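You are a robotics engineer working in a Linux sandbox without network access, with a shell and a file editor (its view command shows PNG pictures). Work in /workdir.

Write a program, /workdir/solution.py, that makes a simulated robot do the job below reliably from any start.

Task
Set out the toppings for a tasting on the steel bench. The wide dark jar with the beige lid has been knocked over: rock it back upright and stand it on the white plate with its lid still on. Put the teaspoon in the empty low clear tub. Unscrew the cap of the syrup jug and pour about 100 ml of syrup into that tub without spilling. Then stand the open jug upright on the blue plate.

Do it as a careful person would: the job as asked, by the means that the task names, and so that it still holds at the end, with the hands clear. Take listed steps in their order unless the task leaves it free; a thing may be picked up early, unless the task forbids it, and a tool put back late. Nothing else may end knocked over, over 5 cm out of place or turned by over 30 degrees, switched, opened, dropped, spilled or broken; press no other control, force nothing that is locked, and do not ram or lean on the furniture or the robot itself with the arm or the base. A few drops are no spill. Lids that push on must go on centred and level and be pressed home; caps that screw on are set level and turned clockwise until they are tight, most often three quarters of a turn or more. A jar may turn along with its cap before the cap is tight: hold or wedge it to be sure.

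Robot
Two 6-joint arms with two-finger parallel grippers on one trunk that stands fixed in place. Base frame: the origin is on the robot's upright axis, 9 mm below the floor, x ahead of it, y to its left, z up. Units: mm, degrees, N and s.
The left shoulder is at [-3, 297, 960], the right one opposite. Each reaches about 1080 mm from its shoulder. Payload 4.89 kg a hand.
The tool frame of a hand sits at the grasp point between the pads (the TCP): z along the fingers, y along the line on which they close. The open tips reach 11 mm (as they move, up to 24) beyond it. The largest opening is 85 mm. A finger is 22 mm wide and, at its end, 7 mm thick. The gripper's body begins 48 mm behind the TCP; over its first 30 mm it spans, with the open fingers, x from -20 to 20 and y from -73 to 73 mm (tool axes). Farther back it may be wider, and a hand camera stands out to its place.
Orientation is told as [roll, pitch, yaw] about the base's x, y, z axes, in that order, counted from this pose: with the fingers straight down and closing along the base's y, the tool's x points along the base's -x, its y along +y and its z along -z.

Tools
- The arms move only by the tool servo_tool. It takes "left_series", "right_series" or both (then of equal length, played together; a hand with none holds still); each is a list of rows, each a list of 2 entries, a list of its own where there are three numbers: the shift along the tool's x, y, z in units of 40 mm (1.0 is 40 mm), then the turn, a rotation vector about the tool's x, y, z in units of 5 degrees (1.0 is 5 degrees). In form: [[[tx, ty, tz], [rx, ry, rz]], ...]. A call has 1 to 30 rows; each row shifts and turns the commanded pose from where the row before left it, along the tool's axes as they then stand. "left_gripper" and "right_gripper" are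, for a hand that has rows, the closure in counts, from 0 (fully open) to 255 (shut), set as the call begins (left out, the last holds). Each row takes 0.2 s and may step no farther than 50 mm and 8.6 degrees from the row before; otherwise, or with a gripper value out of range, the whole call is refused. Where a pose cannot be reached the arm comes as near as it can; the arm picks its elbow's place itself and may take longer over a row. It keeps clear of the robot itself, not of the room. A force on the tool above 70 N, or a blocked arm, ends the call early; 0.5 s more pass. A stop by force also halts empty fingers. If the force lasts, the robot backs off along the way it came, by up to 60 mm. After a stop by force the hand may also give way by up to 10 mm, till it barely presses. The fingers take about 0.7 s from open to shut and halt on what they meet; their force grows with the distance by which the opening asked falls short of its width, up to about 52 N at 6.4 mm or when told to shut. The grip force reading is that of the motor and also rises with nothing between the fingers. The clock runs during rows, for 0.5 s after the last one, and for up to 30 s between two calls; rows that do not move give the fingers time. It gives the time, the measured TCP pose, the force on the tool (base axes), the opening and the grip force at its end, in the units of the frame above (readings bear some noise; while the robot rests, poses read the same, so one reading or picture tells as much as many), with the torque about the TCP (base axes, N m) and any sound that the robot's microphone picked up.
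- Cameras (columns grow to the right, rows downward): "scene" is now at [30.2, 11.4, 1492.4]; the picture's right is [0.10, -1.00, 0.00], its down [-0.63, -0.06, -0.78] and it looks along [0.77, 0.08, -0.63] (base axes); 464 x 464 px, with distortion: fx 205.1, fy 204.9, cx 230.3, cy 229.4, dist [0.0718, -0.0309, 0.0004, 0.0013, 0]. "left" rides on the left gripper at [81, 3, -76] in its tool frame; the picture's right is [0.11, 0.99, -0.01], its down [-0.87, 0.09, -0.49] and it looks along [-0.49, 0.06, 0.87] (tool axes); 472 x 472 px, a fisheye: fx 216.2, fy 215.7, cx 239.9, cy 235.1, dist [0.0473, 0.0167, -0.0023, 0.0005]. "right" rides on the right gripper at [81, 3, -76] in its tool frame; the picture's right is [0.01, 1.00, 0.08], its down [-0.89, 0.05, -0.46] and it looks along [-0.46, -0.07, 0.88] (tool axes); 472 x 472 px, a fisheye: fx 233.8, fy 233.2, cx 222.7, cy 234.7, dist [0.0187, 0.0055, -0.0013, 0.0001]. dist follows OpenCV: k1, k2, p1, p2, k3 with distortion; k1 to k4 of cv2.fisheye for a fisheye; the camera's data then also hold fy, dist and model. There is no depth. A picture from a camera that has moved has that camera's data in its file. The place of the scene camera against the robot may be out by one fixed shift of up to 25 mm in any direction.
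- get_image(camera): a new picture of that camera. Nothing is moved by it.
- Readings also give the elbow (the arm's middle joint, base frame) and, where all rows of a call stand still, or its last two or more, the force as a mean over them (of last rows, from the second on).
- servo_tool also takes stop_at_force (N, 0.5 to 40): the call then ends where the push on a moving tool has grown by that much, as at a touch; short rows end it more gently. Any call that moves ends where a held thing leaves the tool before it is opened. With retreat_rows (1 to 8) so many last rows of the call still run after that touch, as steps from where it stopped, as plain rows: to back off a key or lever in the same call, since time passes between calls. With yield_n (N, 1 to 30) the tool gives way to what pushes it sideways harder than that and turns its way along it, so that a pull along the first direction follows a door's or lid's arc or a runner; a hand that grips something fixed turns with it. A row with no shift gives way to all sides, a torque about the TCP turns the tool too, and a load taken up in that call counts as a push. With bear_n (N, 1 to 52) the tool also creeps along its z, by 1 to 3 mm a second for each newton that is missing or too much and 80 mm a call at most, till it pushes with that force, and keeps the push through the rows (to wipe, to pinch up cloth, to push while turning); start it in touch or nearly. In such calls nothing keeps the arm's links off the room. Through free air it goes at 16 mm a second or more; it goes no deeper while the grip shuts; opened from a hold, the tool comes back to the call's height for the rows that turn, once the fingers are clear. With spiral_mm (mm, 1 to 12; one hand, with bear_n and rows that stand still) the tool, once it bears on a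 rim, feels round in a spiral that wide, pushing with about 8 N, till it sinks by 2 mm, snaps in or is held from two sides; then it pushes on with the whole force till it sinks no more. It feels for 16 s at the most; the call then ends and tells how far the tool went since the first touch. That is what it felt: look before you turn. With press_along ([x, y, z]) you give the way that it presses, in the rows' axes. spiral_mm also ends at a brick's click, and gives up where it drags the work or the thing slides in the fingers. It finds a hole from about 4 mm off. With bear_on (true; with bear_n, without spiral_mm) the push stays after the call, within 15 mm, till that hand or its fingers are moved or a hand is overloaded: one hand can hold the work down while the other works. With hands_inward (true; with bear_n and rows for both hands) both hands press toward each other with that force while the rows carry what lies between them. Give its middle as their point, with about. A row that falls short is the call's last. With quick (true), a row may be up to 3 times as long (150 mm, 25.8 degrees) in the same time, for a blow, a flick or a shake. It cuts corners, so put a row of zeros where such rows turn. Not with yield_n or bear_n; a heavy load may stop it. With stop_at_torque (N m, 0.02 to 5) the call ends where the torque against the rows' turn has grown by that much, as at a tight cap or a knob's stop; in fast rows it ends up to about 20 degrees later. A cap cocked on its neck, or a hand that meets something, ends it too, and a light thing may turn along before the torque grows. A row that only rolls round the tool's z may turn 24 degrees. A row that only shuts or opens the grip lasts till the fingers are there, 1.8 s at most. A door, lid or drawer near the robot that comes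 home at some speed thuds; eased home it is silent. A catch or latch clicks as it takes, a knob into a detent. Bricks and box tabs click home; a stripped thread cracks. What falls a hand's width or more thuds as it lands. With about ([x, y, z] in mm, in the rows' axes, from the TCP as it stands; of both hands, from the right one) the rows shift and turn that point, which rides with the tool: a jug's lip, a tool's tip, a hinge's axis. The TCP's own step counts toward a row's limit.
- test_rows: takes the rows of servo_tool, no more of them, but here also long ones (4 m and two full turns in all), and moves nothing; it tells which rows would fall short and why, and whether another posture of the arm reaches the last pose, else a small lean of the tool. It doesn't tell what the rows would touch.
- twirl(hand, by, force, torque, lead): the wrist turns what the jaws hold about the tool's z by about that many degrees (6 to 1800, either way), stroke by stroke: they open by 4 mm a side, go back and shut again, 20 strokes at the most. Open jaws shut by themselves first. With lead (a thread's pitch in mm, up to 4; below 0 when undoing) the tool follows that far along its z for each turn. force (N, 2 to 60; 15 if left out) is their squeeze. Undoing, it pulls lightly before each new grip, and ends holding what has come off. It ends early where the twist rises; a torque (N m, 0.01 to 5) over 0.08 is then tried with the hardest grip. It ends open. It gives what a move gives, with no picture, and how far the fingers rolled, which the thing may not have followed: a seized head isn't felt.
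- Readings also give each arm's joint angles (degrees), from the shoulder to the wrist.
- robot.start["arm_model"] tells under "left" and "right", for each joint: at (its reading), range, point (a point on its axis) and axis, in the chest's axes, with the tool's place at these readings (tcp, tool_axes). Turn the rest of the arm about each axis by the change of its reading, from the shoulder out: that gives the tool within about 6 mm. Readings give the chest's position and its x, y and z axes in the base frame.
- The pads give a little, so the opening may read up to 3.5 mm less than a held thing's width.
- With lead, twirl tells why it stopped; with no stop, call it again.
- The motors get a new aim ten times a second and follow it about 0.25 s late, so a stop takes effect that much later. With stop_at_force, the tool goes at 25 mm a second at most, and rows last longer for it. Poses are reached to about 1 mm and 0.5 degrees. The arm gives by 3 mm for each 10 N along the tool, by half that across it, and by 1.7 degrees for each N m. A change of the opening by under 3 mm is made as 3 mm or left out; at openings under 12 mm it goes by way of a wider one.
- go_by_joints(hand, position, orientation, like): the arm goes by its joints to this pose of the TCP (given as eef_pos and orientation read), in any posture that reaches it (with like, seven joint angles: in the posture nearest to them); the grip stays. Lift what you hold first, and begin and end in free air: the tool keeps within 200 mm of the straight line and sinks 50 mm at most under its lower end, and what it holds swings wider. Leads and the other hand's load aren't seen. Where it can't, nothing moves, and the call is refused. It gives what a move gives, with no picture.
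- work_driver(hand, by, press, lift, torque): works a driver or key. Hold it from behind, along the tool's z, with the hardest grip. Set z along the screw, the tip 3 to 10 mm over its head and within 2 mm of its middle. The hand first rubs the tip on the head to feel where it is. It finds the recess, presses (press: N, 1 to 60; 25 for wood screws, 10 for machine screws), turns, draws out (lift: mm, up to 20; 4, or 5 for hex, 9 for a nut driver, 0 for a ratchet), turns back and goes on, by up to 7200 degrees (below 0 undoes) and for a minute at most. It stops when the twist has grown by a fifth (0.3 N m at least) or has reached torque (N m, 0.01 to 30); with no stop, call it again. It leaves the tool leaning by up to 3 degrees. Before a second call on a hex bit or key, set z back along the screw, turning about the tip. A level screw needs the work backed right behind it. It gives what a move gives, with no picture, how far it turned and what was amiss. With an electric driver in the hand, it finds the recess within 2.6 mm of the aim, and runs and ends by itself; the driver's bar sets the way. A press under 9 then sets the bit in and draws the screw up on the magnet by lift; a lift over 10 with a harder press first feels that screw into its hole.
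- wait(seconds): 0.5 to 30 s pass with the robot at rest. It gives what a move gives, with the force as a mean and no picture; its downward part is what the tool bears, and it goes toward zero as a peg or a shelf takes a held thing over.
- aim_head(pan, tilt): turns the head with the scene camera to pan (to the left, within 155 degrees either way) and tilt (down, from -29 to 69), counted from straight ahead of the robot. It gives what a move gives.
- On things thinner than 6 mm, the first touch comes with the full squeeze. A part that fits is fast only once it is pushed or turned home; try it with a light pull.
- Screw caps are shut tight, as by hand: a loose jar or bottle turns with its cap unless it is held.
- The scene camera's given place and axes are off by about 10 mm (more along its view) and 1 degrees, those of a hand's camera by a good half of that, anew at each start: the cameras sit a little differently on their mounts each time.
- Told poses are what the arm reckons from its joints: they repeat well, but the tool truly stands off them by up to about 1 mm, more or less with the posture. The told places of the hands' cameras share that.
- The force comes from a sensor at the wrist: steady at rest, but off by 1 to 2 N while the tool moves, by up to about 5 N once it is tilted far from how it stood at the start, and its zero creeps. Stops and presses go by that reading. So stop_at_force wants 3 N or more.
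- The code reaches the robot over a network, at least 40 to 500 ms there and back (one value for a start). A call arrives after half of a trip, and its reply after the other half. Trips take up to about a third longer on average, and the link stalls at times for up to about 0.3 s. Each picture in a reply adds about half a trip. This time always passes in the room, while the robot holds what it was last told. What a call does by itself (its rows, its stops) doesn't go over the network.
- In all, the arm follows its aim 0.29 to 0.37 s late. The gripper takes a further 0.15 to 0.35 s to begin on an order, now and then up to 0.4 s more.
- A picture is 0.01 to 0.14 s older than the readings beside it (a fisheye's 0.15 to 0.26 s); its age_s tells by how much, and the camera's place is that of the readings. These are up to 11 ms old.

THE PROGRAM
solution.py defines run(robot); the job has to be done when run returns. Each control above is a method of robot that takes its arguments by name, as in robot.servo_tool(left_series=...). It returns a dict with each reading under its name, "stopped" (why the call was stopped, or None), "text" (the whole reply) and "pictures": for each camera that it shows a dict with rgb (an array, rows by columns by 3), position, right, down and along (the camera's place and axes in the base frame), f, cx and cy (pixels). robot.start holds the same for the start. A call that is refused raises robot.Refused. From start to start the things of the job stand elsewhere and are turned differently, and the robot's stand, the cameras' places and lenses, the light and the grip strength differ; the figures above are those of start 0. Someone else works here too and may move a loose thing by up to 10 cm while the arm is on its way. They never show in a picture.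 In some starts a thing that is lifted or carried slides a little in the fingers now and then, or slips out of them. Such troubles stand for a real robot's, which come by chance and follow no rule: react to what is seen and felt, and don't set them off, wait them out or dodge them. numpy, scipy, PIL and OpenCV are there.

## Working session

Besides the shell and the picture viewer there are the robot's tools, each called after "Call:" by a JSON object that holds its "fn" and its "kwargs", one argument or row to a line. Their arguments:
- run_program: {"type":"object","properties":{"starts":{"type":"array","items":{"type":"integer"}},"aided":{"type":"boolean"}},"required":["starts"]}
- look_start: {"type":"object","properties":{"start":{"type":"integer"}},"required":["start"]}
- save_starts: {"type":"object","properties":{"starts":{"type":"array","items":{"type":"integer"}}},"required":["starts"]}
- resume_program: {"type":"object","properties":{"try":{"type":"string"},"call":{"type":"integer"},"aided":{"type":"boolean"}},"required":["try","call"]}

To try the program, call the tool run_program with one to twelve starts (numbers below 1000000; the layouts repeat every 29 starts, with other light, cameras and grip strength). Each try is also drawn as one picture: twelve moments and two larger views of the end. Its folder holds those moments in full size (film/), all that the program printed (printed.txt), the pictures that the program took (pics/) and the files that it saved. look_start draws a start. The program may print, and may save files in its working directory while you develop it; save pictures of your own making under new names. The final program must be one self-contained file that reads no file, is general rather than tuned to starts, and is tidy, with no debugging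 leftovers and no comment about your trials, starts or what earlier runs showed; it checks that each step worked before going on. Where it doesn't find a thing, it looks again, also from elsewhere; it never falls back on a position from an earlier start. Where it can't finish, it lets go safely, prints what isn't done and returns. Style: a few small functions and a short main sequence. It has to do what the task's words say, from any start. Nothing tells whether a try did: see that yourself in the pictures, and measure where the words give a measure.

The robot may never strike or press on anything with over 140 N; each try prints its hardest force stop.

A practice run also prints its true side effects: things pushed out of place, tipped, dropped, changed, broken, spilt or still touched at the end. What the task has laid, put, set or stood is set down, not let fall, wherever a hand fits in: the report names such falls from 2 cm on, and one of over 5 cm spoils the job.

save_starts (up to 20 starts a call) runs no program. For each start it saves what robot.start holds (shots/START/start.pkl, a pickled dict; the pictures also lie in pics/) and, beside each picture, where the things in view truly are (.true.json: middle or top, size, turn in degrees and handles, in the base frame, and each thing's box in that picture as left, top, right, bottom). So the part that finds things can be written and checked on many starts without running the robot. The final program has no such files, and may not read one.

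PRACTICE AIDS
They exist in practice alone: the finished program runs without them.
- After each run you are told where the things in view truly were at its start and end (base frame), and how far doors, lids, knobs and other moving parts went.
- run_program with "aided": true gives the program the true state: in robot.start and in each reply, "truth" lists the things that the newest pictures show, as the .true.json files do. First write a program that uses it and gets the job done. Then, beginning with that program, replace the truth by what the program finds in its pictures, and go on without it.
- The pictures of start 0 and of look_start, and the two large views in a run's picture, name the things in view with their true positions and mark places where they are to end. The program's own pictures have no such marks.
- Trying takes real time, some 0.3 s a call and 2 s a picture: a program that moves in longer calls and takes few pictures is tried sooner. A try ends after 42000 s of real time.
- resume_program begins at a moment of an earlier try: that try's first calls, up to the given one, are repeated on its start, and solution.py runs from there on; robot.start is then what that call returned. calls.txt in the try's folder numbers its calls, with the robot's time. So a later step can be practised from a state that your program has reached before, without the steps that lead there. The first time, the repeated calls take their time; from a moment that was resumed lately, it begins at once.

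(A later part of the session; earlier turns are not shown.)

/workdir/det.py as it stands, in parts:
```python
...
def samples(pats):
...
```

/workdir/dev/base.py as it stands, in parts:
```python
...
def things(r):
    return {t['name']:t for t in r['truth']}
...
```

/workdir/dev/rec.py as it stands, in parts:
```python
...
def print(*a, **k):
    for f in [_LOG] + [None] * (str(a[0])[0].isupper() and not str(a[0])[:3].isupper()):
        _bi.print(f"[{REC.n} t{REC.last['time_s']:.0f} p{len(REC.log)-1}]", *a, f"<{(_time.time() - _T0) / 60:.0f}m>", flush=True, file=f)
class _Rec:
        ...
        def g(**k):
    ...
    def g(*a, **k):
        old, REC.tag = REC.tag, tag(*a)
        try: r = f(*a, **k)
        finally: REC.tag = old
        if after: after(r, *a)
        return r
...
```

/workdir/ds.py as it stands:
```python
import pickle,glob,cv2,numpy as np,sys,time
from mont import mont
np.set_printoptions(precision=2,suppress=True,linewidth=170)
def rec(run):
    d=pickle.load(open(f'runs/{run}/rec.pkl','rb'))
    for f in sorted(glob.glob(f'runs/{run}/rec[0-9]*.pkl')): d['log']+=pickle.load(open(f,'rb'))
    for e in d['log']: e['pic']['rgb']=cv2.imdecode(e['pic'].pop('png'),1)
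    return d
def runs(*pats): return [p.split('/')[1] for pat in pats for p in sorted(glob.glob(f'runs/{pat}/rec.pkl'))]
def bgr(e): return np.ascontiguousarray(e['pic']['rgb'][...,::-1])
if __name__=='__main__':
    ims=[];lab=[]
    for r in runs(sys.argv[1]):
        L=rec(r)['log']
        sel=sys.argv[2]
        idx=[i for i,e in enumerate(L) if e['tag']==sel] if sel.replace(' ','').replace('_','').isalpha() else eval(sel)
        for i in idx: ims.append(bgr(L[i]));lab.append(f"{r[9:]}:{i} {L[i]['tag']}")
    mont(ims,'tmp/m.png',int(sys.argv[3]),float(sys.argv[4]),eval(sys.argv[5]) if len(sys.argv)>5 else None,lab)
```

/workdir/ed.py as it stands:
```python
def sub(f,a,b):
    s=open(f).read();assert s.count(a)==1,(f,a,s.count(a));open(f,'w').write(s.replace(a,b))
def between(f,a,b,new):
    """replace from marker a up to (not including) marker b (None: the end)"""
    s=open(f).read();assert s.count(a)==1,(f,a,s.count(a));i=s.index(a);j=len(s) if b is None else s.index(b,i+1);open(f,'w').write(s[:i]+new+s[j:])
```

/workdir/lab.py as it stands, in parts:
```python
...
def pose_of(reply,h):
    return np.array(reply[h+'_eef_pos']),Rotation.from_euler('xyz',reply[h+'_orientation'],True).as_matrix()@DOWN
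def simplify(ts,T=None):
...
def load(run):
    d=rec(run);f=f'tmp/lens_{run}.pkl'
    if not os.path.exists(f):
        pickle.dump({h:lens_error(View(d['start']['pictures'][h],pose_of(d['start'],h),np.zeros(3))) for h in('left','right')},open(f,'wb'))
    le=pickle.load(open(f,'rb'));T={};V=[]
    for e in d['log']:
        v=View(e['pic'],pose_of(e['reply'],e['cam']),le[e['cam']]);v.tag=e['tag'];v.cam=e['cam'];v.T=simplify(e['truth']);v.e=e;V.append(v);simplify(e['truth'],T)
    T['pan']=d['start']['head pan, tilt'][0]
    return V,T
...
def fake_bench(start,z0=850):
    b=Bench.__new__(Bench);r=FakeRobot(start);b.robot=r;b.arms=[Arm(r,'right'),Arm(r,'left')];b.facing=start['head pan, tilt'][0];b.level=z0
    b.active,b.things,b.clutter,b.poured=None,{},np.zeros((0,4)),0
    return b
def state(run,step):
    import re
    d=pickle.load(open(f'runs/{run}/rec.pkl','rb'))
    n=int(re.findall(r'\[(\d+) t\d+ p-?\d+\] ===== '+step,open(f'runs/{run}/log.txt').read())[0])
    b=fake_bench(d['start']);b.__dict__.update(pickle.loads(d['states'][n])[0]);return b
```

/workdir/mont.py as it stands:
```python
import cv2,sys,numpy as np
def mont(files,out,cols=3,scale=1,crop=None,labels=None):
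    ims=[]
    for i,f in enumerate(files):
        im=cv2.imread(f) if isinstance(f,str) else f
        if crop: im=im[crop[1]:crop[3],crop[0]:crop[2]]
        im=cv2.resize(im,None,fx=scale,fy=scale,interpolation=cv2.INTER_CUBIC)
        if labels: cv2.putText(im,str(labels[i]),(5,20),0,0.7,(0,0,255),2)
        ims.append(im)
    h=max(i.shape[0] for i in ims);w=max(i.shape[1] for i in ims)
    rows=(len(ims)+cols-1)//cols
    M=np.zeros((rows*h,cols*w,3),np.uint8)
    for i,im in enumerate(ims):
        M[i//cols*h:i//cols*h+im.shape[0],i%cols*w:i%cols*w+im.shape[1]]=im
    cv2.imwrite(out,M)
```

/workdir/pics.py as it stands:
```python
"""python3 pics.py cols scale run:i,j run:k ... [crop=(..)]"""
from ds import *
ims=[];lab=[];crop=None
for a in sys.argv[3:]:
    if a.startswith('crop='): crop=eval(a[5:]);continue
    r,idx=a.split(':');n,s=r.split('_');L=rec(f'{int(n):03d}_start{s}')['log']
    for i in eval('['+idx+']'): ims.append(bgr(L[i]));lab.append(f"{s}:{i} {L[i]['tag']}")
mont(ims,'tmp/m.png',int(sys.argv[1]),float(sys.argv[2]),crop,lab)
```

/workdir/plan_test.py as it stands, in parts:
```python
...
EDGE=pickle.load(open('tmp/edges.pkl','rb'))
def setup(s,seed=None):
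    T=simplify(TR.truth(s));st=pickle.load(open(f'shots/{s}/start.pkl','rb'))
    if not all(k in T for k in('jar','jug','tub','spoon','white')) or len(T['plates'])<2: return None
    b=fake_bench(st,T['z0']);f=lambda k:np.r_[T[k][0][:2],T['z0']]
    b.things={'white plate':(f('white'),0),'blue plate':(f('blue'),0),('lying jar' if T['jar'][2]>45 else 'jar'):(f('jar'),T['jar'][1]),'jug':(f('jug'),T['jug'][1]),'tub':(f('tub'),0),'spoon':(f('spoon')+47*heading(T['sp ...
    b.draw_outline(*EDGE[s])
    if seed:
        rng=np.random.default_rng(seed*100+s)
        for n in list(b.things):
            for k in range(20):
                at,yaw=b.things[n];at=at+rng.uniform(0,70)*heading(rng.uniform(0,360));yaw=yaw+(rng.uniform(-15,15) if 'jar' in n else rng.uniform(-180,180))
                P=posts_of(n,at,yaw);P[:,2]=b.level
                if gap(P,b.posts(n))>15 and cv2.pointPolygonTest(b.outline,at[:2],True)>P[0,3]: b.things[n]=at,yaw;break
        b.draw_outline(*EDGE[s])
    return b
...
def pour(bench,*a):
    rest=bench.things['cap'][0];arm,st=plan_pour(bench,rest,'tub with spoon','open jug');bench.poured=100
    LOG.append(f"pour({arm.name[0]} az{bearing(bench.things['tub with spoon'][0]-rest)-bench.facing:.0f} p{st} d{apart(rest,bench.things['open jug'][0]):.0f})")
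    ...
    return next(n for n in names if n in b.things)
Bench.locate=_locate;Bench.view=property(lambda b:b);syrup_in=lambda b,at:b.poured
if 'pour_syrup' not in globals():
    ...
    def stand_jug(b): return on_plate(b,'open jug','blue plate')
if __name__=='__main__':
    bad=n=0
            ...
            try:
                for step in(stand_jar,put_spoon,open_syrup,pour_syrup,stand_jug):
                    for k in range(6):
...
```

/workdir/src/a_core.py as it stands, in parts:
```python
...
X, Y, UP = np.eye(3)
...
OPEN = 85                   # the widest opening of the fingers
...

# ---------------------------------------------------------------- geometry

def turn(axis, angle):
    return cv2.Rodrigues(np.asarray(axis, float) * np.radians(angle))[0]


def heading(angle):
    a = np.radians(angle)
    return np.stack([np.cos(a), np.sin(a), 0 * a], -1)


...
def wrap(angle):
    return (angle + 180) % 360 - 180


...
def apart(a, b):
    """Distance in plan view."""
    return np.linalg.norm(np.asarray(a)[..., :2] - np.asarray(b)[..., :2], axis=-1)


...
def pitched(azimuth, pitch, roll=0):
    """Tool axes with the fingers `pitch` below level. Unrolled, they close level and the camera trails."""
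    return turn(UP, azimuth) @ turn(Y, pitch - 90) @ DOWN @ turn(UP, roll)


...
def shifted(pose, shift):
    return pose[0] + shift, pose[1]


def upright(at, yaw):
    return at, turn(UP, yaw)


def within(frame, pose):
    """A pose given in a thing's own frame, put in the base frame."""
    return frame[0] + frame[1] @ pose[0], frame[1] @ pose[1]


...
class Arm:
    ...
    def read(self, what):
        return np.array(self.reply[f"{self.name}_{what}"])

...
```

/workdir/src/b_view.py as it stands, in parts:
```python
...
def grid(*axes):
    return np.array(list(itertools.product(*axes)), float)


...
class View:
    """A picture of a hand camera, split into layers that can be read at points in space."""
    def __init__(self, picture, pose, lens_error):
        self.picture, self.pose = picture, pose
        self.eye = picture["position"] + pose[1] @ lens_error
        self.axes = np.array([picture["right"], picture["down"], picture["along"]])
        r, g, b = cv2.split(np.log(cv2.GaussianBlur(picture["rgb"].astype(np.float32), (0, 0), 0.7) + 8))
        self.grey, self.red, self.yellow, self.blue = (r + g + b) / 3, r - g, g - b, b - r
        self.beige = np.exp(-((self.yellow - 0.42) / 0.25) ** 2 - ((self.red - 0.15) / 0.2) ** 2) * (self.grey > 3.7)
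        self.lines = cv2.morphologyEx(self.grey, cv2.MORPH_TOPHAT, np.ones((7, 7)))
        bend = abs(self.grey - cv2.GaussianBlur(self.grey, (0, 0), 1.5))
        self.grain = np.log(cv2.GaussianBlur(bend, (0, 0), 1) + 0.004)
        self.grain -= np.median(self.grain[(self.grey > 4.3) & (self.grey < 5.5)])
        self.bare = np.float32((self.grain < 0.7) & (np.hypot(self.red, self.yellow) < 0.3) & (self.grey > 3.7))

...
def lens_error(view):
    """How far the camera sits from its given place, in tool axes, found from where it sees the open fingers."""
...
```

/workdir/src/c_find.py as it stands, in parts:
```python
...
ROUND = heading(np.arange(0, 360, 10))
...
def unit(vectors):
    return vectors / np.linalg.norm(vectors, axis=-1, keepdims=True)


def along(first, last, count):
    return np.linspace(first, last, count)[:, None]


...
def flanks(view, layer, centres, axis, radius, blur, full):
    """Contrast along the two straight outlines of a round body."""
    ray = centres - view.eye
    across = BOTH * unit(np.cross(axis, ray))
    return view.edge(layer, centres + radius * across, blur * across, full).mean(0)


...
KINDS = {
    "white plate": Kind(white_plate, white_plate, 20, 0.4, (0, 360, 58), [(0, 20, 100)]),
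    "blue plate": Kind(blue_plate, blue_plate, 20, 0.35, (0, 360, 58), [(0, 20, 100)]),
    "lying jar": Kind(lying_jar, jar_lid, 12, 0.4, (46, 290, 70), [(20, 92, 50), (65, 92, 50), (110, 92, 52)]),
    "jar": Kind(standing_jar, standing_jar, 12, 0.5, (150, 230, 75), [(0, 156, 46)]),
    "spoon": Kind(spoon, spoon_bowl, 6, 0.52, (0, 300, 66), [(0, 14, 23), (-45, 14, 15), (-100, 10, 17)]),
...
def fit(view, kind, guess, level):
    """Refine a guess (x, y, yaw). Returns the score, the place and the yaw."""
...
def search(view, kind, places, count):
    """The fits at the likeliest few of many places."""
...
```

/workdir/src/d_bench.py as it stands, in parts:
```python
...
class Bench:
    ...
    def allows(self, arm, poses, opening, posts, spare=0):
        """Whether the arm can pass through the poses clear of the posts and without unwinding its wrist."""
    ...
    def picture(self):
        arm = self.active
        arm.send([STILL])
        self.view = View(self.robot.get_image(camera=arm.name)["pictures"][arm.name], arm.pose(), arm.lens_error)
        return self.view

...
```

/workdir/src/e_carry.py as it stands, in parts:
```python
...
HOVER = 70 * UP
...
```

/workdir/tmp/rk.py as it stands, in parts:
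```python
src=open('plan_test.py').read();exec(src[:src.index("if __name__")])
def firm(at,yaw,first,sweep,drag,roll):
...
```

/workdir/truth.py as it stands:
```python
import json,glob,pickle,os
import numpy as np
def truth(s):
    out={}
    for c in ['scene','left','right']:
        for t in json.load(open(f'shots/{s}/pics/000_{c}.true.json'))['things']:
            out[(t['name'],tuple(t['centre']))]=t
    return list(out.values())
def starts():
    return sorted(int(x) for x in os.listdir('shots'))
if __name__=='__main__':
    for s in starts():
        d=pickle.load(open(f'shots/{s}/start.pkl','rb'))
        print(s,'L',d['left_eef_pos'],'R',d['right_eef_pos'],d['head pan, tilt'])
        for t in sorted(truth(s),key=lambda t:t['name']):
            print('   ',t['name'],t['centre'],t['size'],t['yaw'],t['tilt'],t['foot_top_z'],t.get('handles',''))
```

```bash
cd /workdir && sed -i 's/b.active,b.things,b.clutter,b.poured=None,{},np.zeros((0,4)),0/b.active,b.things,b.clutter,b.syrup,b.pours=None,{},np.zeros((0,4)),0,0/' lab.py && sed -i 's/bench.poured=100/bench.syrup=100/; s/;syrup_in=lambda b,at:b.poured//' plan_test.py && cat > tmp/rk2.py <<'E'
src=open('plan_test.py').read();exec(src[:src.index("if __name__")])
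def firm(at,yaw,pitch,spin,drag,roll=0):
    P=[]
    for angle in range(0,91,10):
        lid=turn(Y,angle)@[-148,0,46]
        edge=[147-min(drag,lid[0]+148),0,-1]
        P.append(within(upright(at,yaw),(edge+lid,turn(Y,angle)@turn(X,spin*angle/90)@pitched(0,pitch,roll))))
    return P
def tryit(b,tag):
    at,yaw=b.things['lying jar'];o=[]
    for but in ((),('jug',)):
      posts=b.posts('lying jar',*but)
      for drag in (0,50,100,150):
        best=None
        for spin,pitch,arm in itertools.product((0,45,-45,90,-90,135,-135),(50,42,60,70),b.arms):
            w=firm(at,yaw,pitch,spin,drag)
            if b.allows(arm,[w[0],w[-1]][:1],OPEN,posts) and b.allows(arm,[shifted(w[0],HOVER),*w,shifted(w[-1],HOVER)],OPEN,posts): best=f'{arm.name[0]}{pitch}{spin:+d}'.ljust(8);break
        o.append(best or '--------')
      o.append('|')
    print(tag,(turn(UP,-b.facing)@at)[:2].round(0),round(wrap(yaw-b.facing)),round(b.facing),*o,flush=True)
if __name__=='__main__':
  for s in TR.starts():
    b=setup(s)
    if b is None or 'lying jar' not in b.things or s>28: continue
    tryit(b,s)
  for r in sorted(glob.glob('runs/037_*')):
    b=state(r[5:],'stand_jar')
    if 'lying jar' in b.things: tryit(b,r[5:])
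E
time python3 tmp/rk2.py
```

```text
0 [717.  92.] -1 6 l50-90   l50-90   r50+90   l50-45   | l50-90   r60+90   r50+90   l50-45   |
1 [815. 165.] -13 1 l50-135  l50+135  l50+135  r50+90   | l50+135  l50+135  r60+90   r50+90   |
2 [770. 145.] 5 -3 -------- -------- -------- -------- | r60+135  l50-90   r50+90   r50+90   |
3 [728. 178.] -17 0 -------- -------- -------- -------- | r50+90   r50+90   r50+90   r50+90   |
4 [751. 165.] -8 7 l50-90   l50-90   l50+90   l42-45   | l50-90   l50-90   l50+90   l42-45   |
5 [730.  96.] 12 -7 -------- l50-90   l50-90   l50-90   | l50-90   r50+90   r50+90   r50+90   |
6 [822.  91.] 0 -2 -------- -------- -------- -------- | r70+135  r50+135  r60+90   r50+90   |
8 [699.  26.] 4 -2 -------- -------- -------- -------- | r50+90   r50+90   r50+90   l42-45   |
9 [728. 101.] -9 1 l42+135  l50-90   l50-90   l50+90   | r60+90   r50+90   r50+90   r50+90   |
12 [793. 185.] -5 -1 l42-135  l42+135  l42-90   r42+90   | l42-135  l42+135  l42-90   r42+90   |
13 [795. 136.] -29 -18 r50+45   r50+45   r50+45   r50+45   | r50+45   r50+45   r50+45   r50+45   |
14 [779. 158.] -4 6 l42+135  l50-90   l50-90   l50+90   | l42+135  l50-90   l50-90   l50+90   |
15 [748. 153.] -6 4 l60-90   l50-90   l50+90   l50+90   | l60-90   l50-90   r50+90   r50+90   |
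16 [826.  66.] 12 -44 r70+90   r50+45   r50+45   r50+0    | r50+90   r50+45   r50+45   r50+0    |
17 [758.  78.] -8 5 -------- -------- -------- -------- | r50+135  r60+90   r50+90   r50+90   |
18 [718. 168.] -8 -1 -------- -------- -------- -------- | r60+90   r50+90   r50+90   r50+90   |
19 [785. 161.] -16 -36 -------- -------- -------- -------- | r50+45   r50+45   r50+45   r50+0    |
20 [745. 221.] -8 -1 l42+135  l42-90   l42+90   r42+90   | l42+135  l42-90   l42+90   r42+90   |
21 [688. 116.] 10 0 l50-90   r50+90   l50-45   l50-45   | l50-90   r50+90   l50-45   l50-45   |
22 [766. 200.] 13 4 l50-90   l50-90   l50-90   l50-45   | l50-90   l50-90   l50-90   l50-45   |
23 [790.  78.] -10 5 l50-135  l42+135  l50-90   r42+90   | r60+135  r50+135  r50+90   r50+90   |
24 [831.  63.] 33 -46 -------- -------- -------- -------- | r50+90   r50+90   r50+45   r50+0    |
037_start1 [818. 162.] -11 1 l50-135  l50+135  l50+135  r50+90   | l50+135  l50+135  l50+135  r50+90   |
037_start12 [793. 186.] -1 -1 -------- -------- -------- -------- | -------- -------- -------- -------- |
037_start14 [778. 158.] -3 6 l60-90   l60-90   l60-90   l60+90   | l60-90   l60-90   l60-90   r60+90   |
037_start15 [750. 156.] -4 4 l50-90   l50-90   l42+90   l50+90   | l50-90   l50-90   l42+90   r50+90   |
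037_start16 [825.  66.] 13 -44 r70+90   r42+45   r50+45   r50+0    | r50+90   r42+45   r50+45   r50+0    |
037_start17 [753.  74.] -6 5 -------- -------- -------- -------- | l60-90   r70+90   r50+90   r50+90   |Traceback (most recent call last):
  File "/workdir/tmp/rk2.py", line 27, in <module>
    b=state(r[5:],'stand_jar')
  File "<string>", line 47, in state
IndexError: list index out of range

real	0m13.032s
user	0m12.943s
sys	0m0.161s
```

```bash
cd /workdir && cat plan_draw.py; cat > tmp/x.py <<'E'
exec(open('tmp/rk2.py').read().split("if __name__=='__main__':\n  for s")[0])
b=state('037_start12','stand_jar')
at,yaw=b.things['lying jar']
print(b.things, EDGE[12])
c=b.clutter[apart(b.clutter,at)<220];print(c[:,:2].round())
E
python3 tmp/x.py; python3 pics.py 3 1 37_12:0,1,12
```

```text
import sys
src=open('plan_test.py').read();exec(src[:src.index("if __name__")])
def draw(b):
    im=np.full((330,480,3),255,np.uint8);c=b.spot(780,-50)
    def px(p): q=turn(UP,90-b.facing)@(np.r_[p[:2],0]-c);return int(240+q[0]/2.5),int(165-q[1]/2.5)
    col={'white':(150,150,150),'blue':(255,0,0),'jar':(0,80,120),'jug':(0,0,255),'tub':(0,200,0),'spoon':(0,0,0),'cap':(255,0,255)}
    for n,t in b.things.items():
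        for p in posts_of(n,*t): cv2.circle(im,px(p),int(p[3]/2.5),next(v for k,v in col.items() if k in n),2)
    for a in b.arms: cv2.circle(im,px(a.base),int(854/2.5),(200,200,0))
    cv2.polylines(im,[np.int32([px(p[0]) for p in b.outline])],1,(0,200,255))
    cv2.circle(im,px(next(t for n,t in b.things.items() if 'tub' in n)[0]),82,(150,255,150))
    return im
if __name__=='__main__':
    S=eval(sys.argv[1]);S=[s if type(s)==tuple else (0,s) for s in S]
    mont([draw(setup(s,k)) for k,s in S],'tmp/m.png',4,.9,None,S)
{'jug': (array([ 700.64, -118.47,  846.3 ]), np.float64(223.74483031121204)), 'lying jar': (array([794.48, 178.03, 846.3 ]), np.float64(-2.035989872750553)), 'white plate': (array([823.03, 311.18, 846.3 ]), np.float64(0.0)), 'blue plate': (array([1016.15, -202.32,  846.3 ]), np.float64(0.0)), 'spoon': (array([ 955.33, -386.19,  846.3 ]), np.float64(354.299335287288)), 'tub': (array([ 747.06, -427.03,  846.3 ]), np.float64(0.0))} [595.   -6.6]
[[632. 158.]]
```

View /workdir/tmp/m.png

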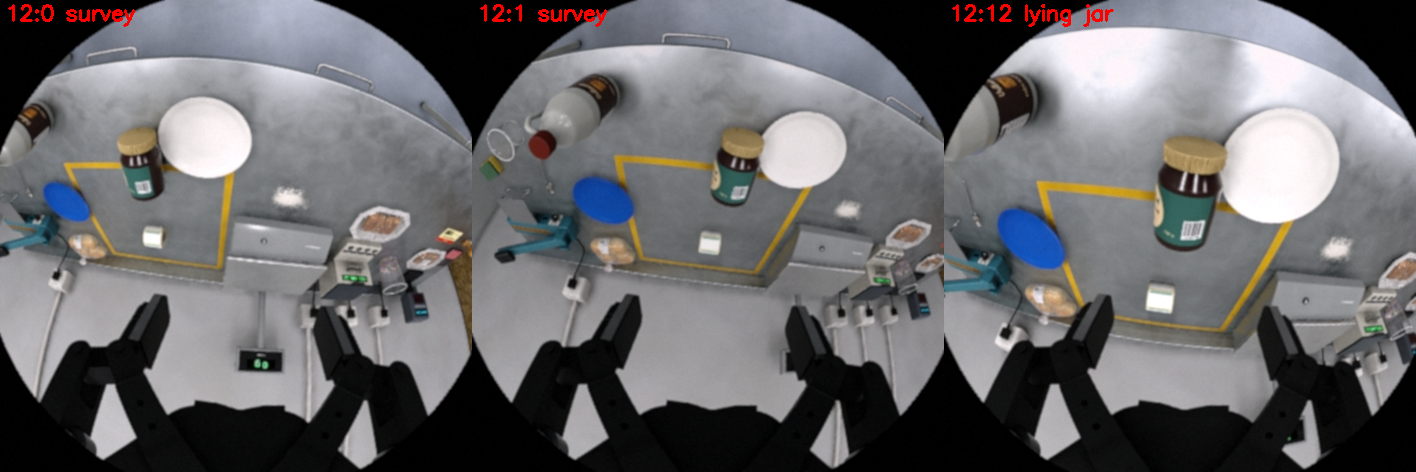

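```bash
cd /workdir && cat ds.py det.py | head -80; cat > tmp/hv.py <<'E'
exec(open('lab.py').read())
from dataclasses import replace
def lid(view, at, ahead, blur):
    centre = at + 46 * UP
    across = unit(np.cross(ahead, view.eye - centre))
    angles = along(0.2, np.pi - 0.2, 10)
    near = np.cos(angles) * across + np.sin(angles) * np.cross(across, ahead)
    def end(layer, middle, way, radius, full):
        shows = (way * (view.eye - middle)).sum(-1, keepdims=True) > 0
        return view.edge(layer, middle + radius * np.where(shows, -near, near), blur * (way - shows * near), full)
    return np.mean([end(view.beige, centre - 10.5 * ahead, -ahead, 40.5, 0.6),
                    end(view.beige, centre + 10.5 * ahead, ahead, 40.5, 0.6),
                    flanks(view, view.beige, centre + along(-6, 6, 3) * ahead, ahead, 40.5, blur, 0.6)],0)
def lid2(view, at, ahead, blur):
    outward = ROUND[:, :1] * UP + ROUND[:, 1:2] * np.cross(UP, ahead)
    near = (outward * (view.eye - at - 46 * UP)).sum(-1, keepdims=True) > 40.5
    return view.edge(view.beige, at + 46 * UP + np.where(near, 10.5, -10.5) * ahead + 40.5 * outward, blur * outward, 0.6)
ims=[]
for r in sorted(glob.glob('runs/03[578]_*')):
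    if not os.path.exists(r+'/rec.pkl'): continue
    d=rec(r[5:]);le=None
    for e in d['log']:
        if e['tag']!='hover lying jar': continue
        h=e['cam'];le=lens_error(View(d['start']['pictures'][h],pose_of(d['start'],h),np.zeros(3)))
        v=View(e['pic'],pose_of(e['reply'],h),le);T=simplify(e['truth'])
        if 'jar' not in T: continue
        at,yaw,_=T['jar'];z0=[simplify(x['truth']).get('z0') for x in d['log'][:8]];z0=next(z for z in z0 if z);at[2]=z0
        o=[]
        for f in (lying_jar,lid,lid2):
            s,p,y=fit(v,replace(KINDS['lying jar'],looks=f),[at[0]+2,at[1]-3,yaw+3],z0)
            o.append(f"{s:.2f} {(turn(UP,-yaw)@(p-at))[:2].round(1)} {y-yaw:.0f}".ljust(24))
        print(r[5:].ljust(12),*o);ims.append(e['pic']['rgb'][...,::-1])
mont(ims[:12],'tmp/m.png',4,.7,None,list(range(12)))
E
python3 tmp/hv.py
```

```text
import pickle,glob,cv2,numpy as np,sys,time
from mont import mont
np.set_printoptions(precision=2,suppress=True,linewidth=170)
def rec(run):
    d=pickle.load(open(f'runs/{run}/rec.pkl','rb'))
    for f in sorted(glob.glob(f'runs/{run}/rec[0-9]*.pkl')): d['log']+=pickle.load(open(f,'rb'))
    for e in d['log']: e['pic']['rgb']=cv2.imdecode(e['pic'].pop('png'),1)
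    return d
def runs(*pats): return [p.split('/')[1] for pat in pats for p in sorted(glob.glob(f'runs/{pat}/rec.pkl'))]
def bgr(e): return np.ascontiguousarray(e['pic']['rgb'][...,::-1])
if __name__=='__main__':
    ims=[];lab=[]
    for r in runs(sys.argv[1]):
        L=rec(r)['log']
        sel=sys.argv[2]
        idx=[i for i,e in enumerate(L) if e['tag']==sel] if sel.replace(' ','').replace('_','').isalpha() else eval(sel)
        for i in idx: ims.append(bgr(L[i]));lab.append(f"{r[9:]}:{i} {L[i]['tag']}")
    mont(ims,'tmp/m.png',int(sys.argv[3]),float(sys.argv[4]),eval(sys.argv[5]) if len(sys.argv)>5 else None,lab)
"""python3 det.py 'run patterns' 'kinds' [dz] : true / false scores of the detectors over recorded views"""
exec(open('lab.py').read())
def truths(v,T):
    o={};t=v.T
    if 'jar' in t: o['lying jar' if t['jar'][2]>45 else 'jar']=(np.r_[t['jar'][0][:2],max(t['jar'][0][2],T['z0'])],t['jar'][1])
    if 'jug' in t and t['jug'][2]<5:
        capped=apart(t['cap'][0],t['jug'][0])<15 if 'cap' in t else not T.get('opened');T['opened']=not capped
        o['jug' if capped else 'open jug']=t['jug'][:2]
    if 'cap' in t and t['cap'][0][2]<T['z0']+10: o['cap']=t['cap']
    inside='spoon' in t and 'tub' in t and apart(t['spoon'][0],t['tub'][0])<40 and t['spoon'][0][2]<T['z0']+10
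    if 'spoon' in t and not inside: o['spoon']=(np.r_[(t['spoon'][0]+47*heading(t['spoon'][1]))[:2],T['z0']],t['spoon'][1])
    if 'tub' in t: o['tub with spoon' if inside else 'tub']=(t['tub'][0],t['spoon'][1] if inside else 0)
    for p in t.get('plates',{}).values(): o['white plate' if apart(p,T['white'][0])<apart(p,T['blue'][0]) else 'blue plate']=(p,0)
    return o
FAM=[{'jar','lying jar'},{'jug','open jug'},{'tub','tub with spoon'}]
def samples(pats):
    for r in runs(*pats.split()):
        V,T=load(r)
        if 'z0' not in T: continue
        old={3:'spoon',4:'spoon',5:'tub',6:'jug',7:'jar',8:'white plate'}
        for i,v in enumerate(V):
            o=truths(v,T);tag=old.get(i,'') if r<'032' else v.tag
            mode,name=tag.split(' ',1) if tag.startswith(('hover','target')) else('look',tag)
            fam=next((f for f in FAM if name in f),{name})
            for n in fam&o.keys():
                if mode=='look' and r>'032' and unit(o[n][0]+KINDS[n].sight[0]*UP-v.eye)@v.pose[1][:,2]<.9: continue
                if n==name or mode!='look' or 'jar' not in n or r<'032': yield f'{int(r[:3])}_{r[9:]}:{i}',mode,n,v,o[n][0],o[n][1],fam-{n}
if __name__=='__main__':
    R={};dz=float(sys.argv[3]) if len(sys.argv)>3 else 0
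    for key,mode,n,v,p,yaw,oth in samples(sys.argv[1]):
        if sys.argv[2]!='all' and n not in sys.argv[2].split(','): continue
        K=KINDS[n];P=p+[1,-2,dz]+grid(range(-140,141,4),range(-140,141,4),[0]);F=search(v,K,P,3)
        g=max([f for f in F if apart(f[1],p)<15+abs(dz)]+[(0,p+99,yaw)],key=lambda f:f[0]);b=max([f[0] for f in F if apart(f[1],p)>=15+abs(dz)]+[0])
        o=max([f[0] for k in oth if mode=='look' and 'tub' not in k for f in search(v,KINDS[k],P,3)]+[0])
        R.setdefault((n,mode),[]).append((key,g[0],b,o,apart(g[1],p),abs(wrap(g[2]-yaw))*(K.looks is not K.cue)))
    for k,L in sorted(R.items()):
        w=lambda j,s,f:'/'.join(f%e[j] for e in sorted(L,key=lambda e:s*e[j])[:2])+'@'+min(L,key=lambda e:s*e[j])[0]
        print(f'{k[0]:14s}{k[1]:7s}n={len(L):3d} true med {np.median([e[1] for e in L]):.2f} min',w(1,1,'%.2f'),' false',w(2,-1,'%.2f'),*([' other',w(3,-1,'%.2f')] if max(e[3] for e in L) else []),' err',w(4,-1,'%.1f'),*([' yaw',w(5,-1,'%d')] if max(e[5] for e in L) else []))
035_start0   0.32 [-1.2 -1.7] 14      0.46 [-1.1 -1.4] 14      0.63 [1.5 0.8] -1       
035_start13  0.61 [-0.4 -1.4] 2       0.76 [-0.9 -1.4] 1       0.80 [-0.2 -1.1] 0      
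035_start21  0.40 [-6.2 -9.1] 5       0.54 [-0.1  0.6] 1       0.23 [-2.1  0.6] 0      
035_start9   0.42 [-0.3  1.2] -4      0.49 [-0.4 -0.1] 5       0.71 [-0.1  0.3] -2     
037_start1   0.48 [ 0.3 -1.8] 3       0.58 [ 0.2 -1.5] 3       0.84 [ 0.8 -1.4] -0     
037_start12  0.32 [-0.5  0.6] -6      0.53 [-0.4  0.3] -6      0.75 [-0.1 -0.3] 1      
037_start14  0.35 [0.2 1.2] -6        0.45 [-2.  -2.6] 13      0.75 [-1.  -0.3] -1     
037_start15  0.41 [1.3 2.7] -10       0.53 [1.4 0.9] 1         0.84 [0.8 1.2] -1       
037_start16  0.38 [ 1.  -1.8] 12      0.55 [ 0.4 -1.9] 12      0.80 [ 0.2 -0.6] 1      
037_start17  0.29 [9.  3.8] -5        0.22 [7.5 4.6] 2         0.25 [-8.8  0.1] 21     
037_start17  0.32 [7.2 3. ] -3        0.37 [-0.2  0.6] 0       0.60 [-0.7  0.5] 1      
037_start17  0.46 [0.5 0.9] 3         0.44 [-4.2  0.8] 1       0.19 [-0.4  0.4] 1      
037_start3   0.50 [-0.4  0.8] -5      0.60 [-0.8 -0.9] 4       0.84 [-0.5 -0.8] 1      
037_start4   0.51 [ 0.2 -0.3] 1       0.60 [-0.4 -0.6] 9       0.77 [0.2 0.3] -2       
037_start5   0.40 [0.7 0.7] 4         0.34 [-6.8  1.1] -2      0.20 [-1.8  0.2] -0     
037_start6   0.19 [ 2.2 -5. ] 17      0.45 [ 1.5 -2.3] 10      0.71 [ 1.7 -0.5] 1      
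037_start6   0.20 [ 1.8 -2.3] 13      0.45 [ 1.5 -1.8] 11      0.75 [1.7 0.1] -1       
037_start6   0.20 [ 1.8 -3.2] 13      0.40 [ 0.9 -2.4] 18      0.74 [ 1.7 -0.2] -1     
037_start6   0.19 [ 1.8 -3.8] 16      0.33 [ 4.1 -0.5] 27      0.73 [1.7 0.1] -2       
037_start8   0.27 [10.3 -2.8] 8       0.48 [2.1 1.7] -2        0.75 [ 2.  -0.1] 0      
038_start1   0.46 [ 0.2 -2.7] 5       0.61 [ 0.3 -0.5] -4      0.81 [ 0.5 -1.4] 1      
038_start12  0.29 [-0.7  0.2] 0       0.54 [-0.6  1.4] -10     0.79 [-0.1  0.3] 2      
038_start13  0.63 [-0.7 -1.2] 2       0.76 [-0.7 -1.2] -0      0.80 [-0.2 -1.1] 0      
038_start17  0.36 [-0.5  2.4] -3      0.23 [6.9 4.9] 3         0.57 [-0.5  1.5] 1      
038_start3   0.51 [0.5 1.1] -4        0.44 [ 0.3 -0.2] -18     0.83 [-0.2 -0.7] 2      
038_start5   0.41 [0.  0.8] 3         0.24 [-13.   -8.5] 0     0.20 [-1.7  0.8] -1     
```

View /workdir/tmp/m.png

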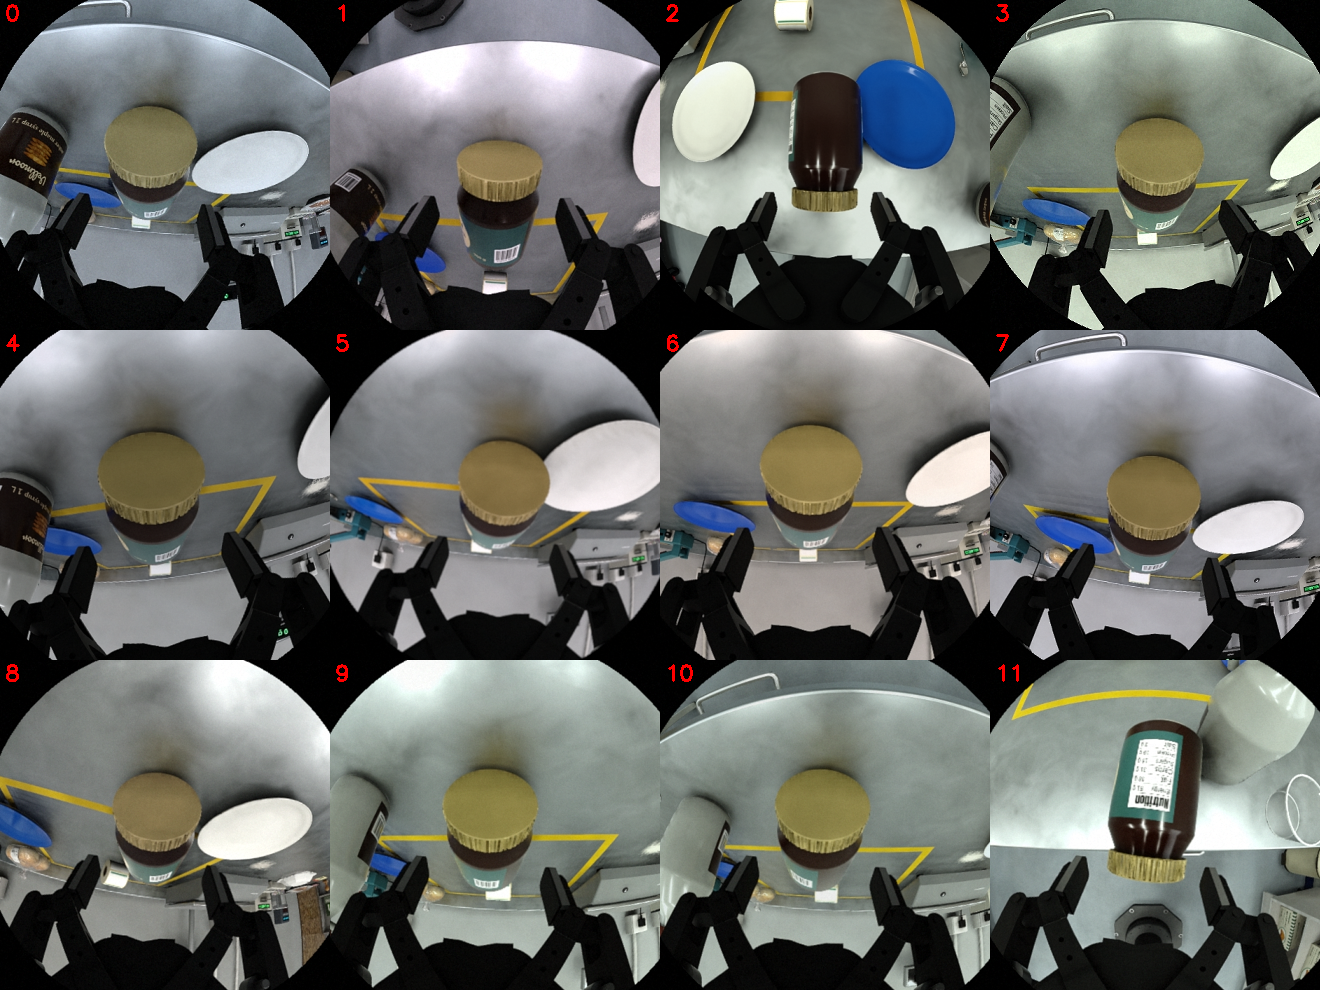

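```bash
cd /workdir && (time python3 det.py "035_* 037_*" all) 2>&1 | cut -c1-200 > tmp/det_before.txt; cat tmp/det_before.txt
python3 - <<'E'
from ed import *
sub('src/b_view.py','''        self.grey, self.red, self.yellow, self.blue = (r + g + b) / 3, r - g, g - b, b - r
''','''        self.grey = (r + g + b) / 3
        steel = (self.grey > 4.3) & (self.grey < 5.5) & (np.hypot(r - g, g - b) < 0.3)
        self.red, self.yellow, self.blue = (tint - np.median(tint[steel]) for tint in (r - g, g - b, b - r))
''')
sub('src/b_view.py','np.median(self.grain[(self.grey > 4.3) & (self.grey < 5.5)])','np.median(self.grain[steel])')
E
cat > tmp/x.py <<'E'
exec(open('det.py').read().split("if __name__")[0])
R={}
for key,mode,n,v,p,yaw,oth in samples("03[3-9]_*"):
    if n=='jar': P=p+155*UP+25*ROUND
    elif n=='lying jar' and mode=='hover': P=p+46*UP-10.5*heading(yaw)+25*(ROUND[:,:1]*UP+ROUND[:,1:2]*heading(yaw+90))
    elif n=='lying jar': P=p+86*UP+along(-10,10,20)*heading(yaw+90)
    else: continue
    R.setdefault((n,mode),[]).append([np.nanmedian(v.read(l,P)) for l in(v.red,v.yellow,v.grey)])
for k,L in R.items(): print(k,len(L),'\n',np.percentile(L,[0,5,50,95,100],axis=0).T)
E
python3 tmp/x.py
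```

```text
blue plate    look   n= 41 true med 0.83 min 0.62/0.63@37_16:52  false 0.20/0.19@37_17:76  err 5.8/5.2@35_0:52
blue plate    target n= 12 true med 0.45 min 0.00/0.00@35_0:54  false 0.15/0.11@37_16:51  err 140.0/140.0@35_0:54
cap           hover  n=  4 true med 0.62 min 0.56/0.60@37_14:58  false 0.35/0.16@35_13:71  err 1.9/1.5@37_17:54
cap           look   n= 31 true med 0.70 min 0.61/0.61@37_14:60  false 0.34/0.33@35_13:61  err 4.5/4.3@37_5:39
jar           hover  n= 14 true med 0.78 min 0.55/0.56@35_13:16  false 0.18/0.18@35_13:16  err 3.6/3.4@37_8:21
jar           look   n= 27 true med 0.79 min 0.58/0.66@35_0:19  false 0.18/0.00@37_17:33  other 0.38/0.23@35_21:15  err 3.4/2.6@37_5:24
jug           hover  n= 33 true med 0.63 min 0.41/0.43@35_13:27  false 0.41/0.39@37_8:15  err 3.5/2.7@35_0:27  yaw 163/128@37_6:30
jug           look   n= 51 true med 0.77 min 0.63/0.64@37_14:5  false 0.47/0.43@37_8:5  other 0.59/0.54@37_3:13  err 3.3/3.0@37_1:29  yaw 4/3@37_17:5
lying jar     hover  n= 20 true med 0.38 min 0.18/0.19@37_6:39  false 0.31/0.29@37_3:17  err 11.0/9.3@35_21:13  yaw 24/17@37_12:13
lying jar     look   n= 56 true med 0.59 min 0.00/0.37@37_6:6  false 0.36/0.33@37_6:28  other 0.27/0.24@37_1:6  err 140.0/13.2@37_6:6  yaw 10/5@37_3:20
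open jug      hover  n= 24 true med 0.98 min 0.93/0.94@37_14:62  false 0.47/0.44@37_4:36  err 1.9/1.4@35_0:36  yaw 2/2@37_4:36
open jug      look   n= 69 true med 0.95 min 0.69/0.80@35_0:56  false 0.49/0.49@35_21:58  other 0.57/0.55@35_21:58  err 3.5/3.5@35_0:53  yaw 3/3@35_13:35
spoon         hover  n= 16 true med 0.80 min 0.61/0.62@37_17:36  false 0.22/0.22@37_4:22  err 4.6/3.8@35_21:26  yaw 1/0@37_6:51
spoon         look   n= 33 true med 0.76 min 0.66/0.68@37_14:21  false 0.47/0.45@37_24:9  err 5.0/4.1@37_8:26  yaw 2/2@35_0:21
tub           look   n= 32 true med 0.98 min 0.95/0.96@37_12:21  false 0.28/0.28@37_16:22  err 5.1/4.8@37_5:25
tub           target n= 14 true med 0.39 min 0.00/0.00@35_13:23  false 0.24/0.24@37_16:25  err 140.0/140.0@35_13:23
tub with spoonlook   n= 87 true med 1.01 min 0.94/0.95@35_13:60  false 0.34/0.33@37_16:30  err 6.1/6.1@37_5:29  yaw 107/107@37_4:24
tub with spoontarget n= 22 true med 0.72 min 0.63/0.64@37_14:63  false 0.23/0.23@37_4:37  err 4.4/2.8@37_5:42  yaw 7/6@35_0:37
white plate   look   n= 80 true med 0.86 min 0.00/0.50@37_16:19  false 0.46/0.45@35_21:18  err 140.0/7.0@37_16:19
white plate   target n= 14 true med 0.00 min 0.00/0.00@35_0:17  false 0.28/0.26@35_9:17  err 140.0/140.0@35_0:17

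real	1m31.862s
user	2m48.260s
sys	0m1.855s
('lying jar', 'look') 129 
 [[0.1  0.1  0.14 0.17 1.15]
 [0.06 0.34 0.41 0.5  0.57]
 [3.63 4.71 4.95 5.11 5.21]]
('lying jar', 'hover') 35 
 [[0.11 0.11 0.13 0.16 0.17]
 [0.36 0.38 0.45 0.54 0.56]
 [4.39 4.43 4.71 4.8  4.87]]
('jar', 'look') 53 
 [[0.1  0.1  0.11 0.14 0.16]
 [0.26 0.3  0.36 0.43 0.48]
 [4.73 4.83 5.02 5.22 5.25]]
('jar', 'hover') 21 
 [[0.09 0.11 0.12 0.16 0.17]
 [0.29 0.32 0.36 0.43 0.46]
 [4.72 4.74 4.95 5.14 5.18]]
```

```bash
cd /workdir && python3 - <<'E'
from ed import *
sub('src/b_view.py','(self.red - 0.15) / 0.2','(self.red - 0.13) / 0.2')
E
python3 tmp/hv.py | cut -c1-13,60-100 | paste - - ; python3 det.py "035_* 037_*" all 2>&1 | cut -c1-200
```

```text
035_start0       0.79 [0.8 0.2] 1        	035_start13      0.81 [-0.4 -1.4] 0      
035_start21      0.22 [-1.6  0.3] 1      	035_start9       0.75 [-0.1 -0. ] -0     
037_start1       0.85 [ 0.6 -1.7] 1      	037_start12      0.58 [-2.4 -0.9] 12     
037_start14      0.77 [-0.7 -0.3] -1     	037_start15      0.80 [0.5 1.2] -1       
037_start16      0.74 [0.3 0.5] -4       	037_start17      0.72 [-0.8  1.5] 2      
037_start17      0.76 [-1.   0.5] 1      	037_start17      0.20 [-0.2  0.4] 1      
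037_start3       0.84 [-0.5 -0.8] 1      	037_start4       0.79 [-0.1 -0.3] 1      
037_start5       0.20 [-1.8  0.2] -0     	037_start6       0.80 [1.7 0.1] -2       
037_start6       0.82 [1.7 0.1] -1       	037_start6       0.82 [1.7 0.1] -1       
037_start6       0.81 [1.4 0. ] -2       	037_start8       0.81 [ 2.  -0.1] 1      
038_start1       0.83 [ 0.2 -1.5] 0      	038_start12      0.78 [-0.1 -0. ] 1      
038_start13      0.80 [-0.5 -0.9] 0      	038_start17      0.72 [-0.8  1.5] 2      
038_start3       0.82 [-0.4 -0.1] -1     	038_start5       0.20 [-2.4  0.5] -2     
blue plate    look   n= 41 true med 0.83 min 0.62/0.63@37_16:52  false 0.20/0.19@37_17:76  err 5.8/5.2@35_0:52
blue plate    target n= 12 true med 0.45 min 0.00/0.00@35_0:54  false 0.15/0.11@37_16:51  err 140.0/140.0@35_0:54
cap           hover  n=  4 true med 0.62 min 0.56/0.60@37_14:58  false 0.35/0.16@35_13:71  err 1.9/1.5@37_17:54
cap           look   n= 31 true med 0.70 min 0.61/0.61@37_14:60  false 0.34/0.33@35_13:61  err 4.5/4.3@37_5:39
jar           hover  n= 14 true med 0.79 min 0.61/0.62@35_13:16  false 0.20/0.19@35_13:16  err 3.8/3.7@37_8:21
jar           look   n= 27 true med 0.83 min 0.64/0.70@37_16:21  false 0.07/0.00@37_16:16  other 0.23/0.23@37_5:24  err 3.2/2.9@37_5:24
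jug           hover  n= 33 true med 0.63 min 0.41/0.43@35_13:27  false 0.42/0.39@37_8:15  err 3.5/2.7@35_0:27  yaw 163/128@37_6:30
jug           look   n= 51 true med 0.77 min 0.63/0.64@37_14:5  false 0.47/0.43@37_8:5  other 0.57/0.55@37_3:13  err 3.3/3.0@37_1:29  yaw 4/3@37_17:5
lying jar     hover  n= 20 true med 0.40 min 0.17/0.21@37_6:36  false 0.30/0.29@37_3:17  err 6.4/4.7@35_21:13  yaw 28/24@37_6:36
lying jar     look   n= 56 true med 0.60 min 0.00/0.00@37_6:6  false 0.35/0.33@37_6:28  other 0.28/0.27@37_17:13  err 140.0/140.0@37_6:6  yaw 10/6@37_3:20
open jug      hover  n= 24 true med 0.98 min 0.93/0.94@37_14:62  false 0.47/0.44@37_4:36  err 1.9/1.4@35_0:36  yaw 2/2@37_4:36
open jug      look   n= 69 true med 0.95 min 0.69/0.80@35_0:56  false 0.49/0.49@35_21:58  other 0.57/0.55@35_21:58  err 3.5/3.5@35_0:53  yaw 3/3@35_13:35
spoon         hover  n= 16 true med 0.79 min 0.61/0.62@37_17:36  false 0.22/0.22@37_4:22  err 4.6/3.8@35_21:26  yaw 1/1@37_1:22
spoon         look   n= 33 true med 0.76 min 0.66/0.67@37_14:21  false 0.47/0.45@37_24:9  err 5.0/4.1@37_8:26  yaw 2/2@37_16:23
tub           look   n= 32 true med 0.98 min 0.95/0.96@37_12:21  false 0.28/0.28@37_16:22  err 5.1/4.8@37_5:25
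tub           target n= 14 true med 0.39 min 0.00/0.00@35_13:23  false 0.24/0.24@37_16:25  err 140.0/140.0@35_13:23
tub with spoonlook   n= 87 true med 1.01 min 0.94/0.95@35_13:60  false 0.34/0.33@37_16:30  err 6.1/6.1@37_5:29  yaw 107/107@37_4:24
tub with spoontarget n= 22 true med 0.72 min 0.63/0.64@37_14:63  false 0.23/0.23@37_4:37  err 4.4/2.8@37_5:42  yaw 7/6@35_0:37
white plate   look   n= 80 true med 0.86 min 0.00/0.50@37_16:19  false 0.46/0.45@35_21:18  err 140.0/7.0@37_16:19
white plate   target n= 14 true med 0.00 min 0.00/0.00@35_0:17  false 0.28/0.26@35_9:17  err 140.0/140.0@35_0:17
```

```bash
cd /workdir && cat > tmp/x.py <<'E'
exec(open('det.py').read().split("if __name__")[0])
ims=[];lab=[]
for key,mode,n,v,p,yaw,oth in samples("03[5-9]_*"):
    if n!='lying jar' or mode!='look': continue
    K=KINDS[n];s,at,y=fit(v,K,[*p[:2],yaw],p[2])
    F=search(v,K,p+[1,-2,0]+grid(range(-140,141,4),range(-140,141,4),[0]),3);g=max(F,key=lambda f:f[0])
    if g[0]<0.5 or apart(g[1],p)>6:
        print(key,round(s,2),at-p,round(y-yaw),'search',round(g[0],2),g[1]-p,round(wrap(g[2]-yaw)));ims.append(v.picture['rgb'][...,::-1]);lab.append(key)
mont(ims[:12],'tmp/m.png',4,1,(70,70,400,400),lab)
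E
python3 tmp/x.py
```

```text
35_13:6 0.49 [-1.   -1.01  0.  ] 4 search 0.49 [-0.99 -1.    0.  ] 7
37_17:6 0.58 [-3.33  1.4   0.  ] 0 search 0.59 [-5.08 -3.61  0.  ] 2
37_24:6 0.45 [-1.08 -0.96  0.  ] -2 search 0.45 [-1.16 -0.92  0.  ] -2
37_3:19 0.39 [-1.8  -9.59  0.  ] 2 search 0.43 [0.76 1.24 0.  ] 1
37_6:6 0.35 [ -2.  -11.5   0. ] 5 search 0.33 [96.   -2.94  0.  ] 179
37_6:14 0.36 [-2.47  5.02  0.  ] -4 search 0.24 [ 1.   28.01  0.  ] -15
37_6:22 0.41 [12.95 -2.45  0.  ] -2 search 0.41 [13.01 -2.51  0.  ] -1
37_6:28 0.41 [13.   0.5  0. ] -1 search 0.41 [13.02  0.54  0.  ] -1
38_13:6 0.49 [-2.49 -2.49  0.  ] -3 search 0.49 [-0.96 -1.46  0.  ] 4
39_13:6 0.49 [-1.   -1.01  0.  ] 3 search 0.48 [-1.99 -2.49  0.  ] -4
39_3:16 0.38 [-0.91 -3.33  0.  ] -2 search 0.38 [-0.9  -3.01  0.  ] -2
39_3:23 0.37 [-0.52 -0.28  0.  ] 0 search 0.38 [-1.   -3.14  0.  ] -2
39_3:30 0.4 [0.07 1.29 0.  ] -3 search 0.4 [0.56 1.17 0.  ] -4
39_3:37 0.39 [-0.39  0.    0.  ] -4 search 0.4 [-0.57  0.19  0.  ] -3
```

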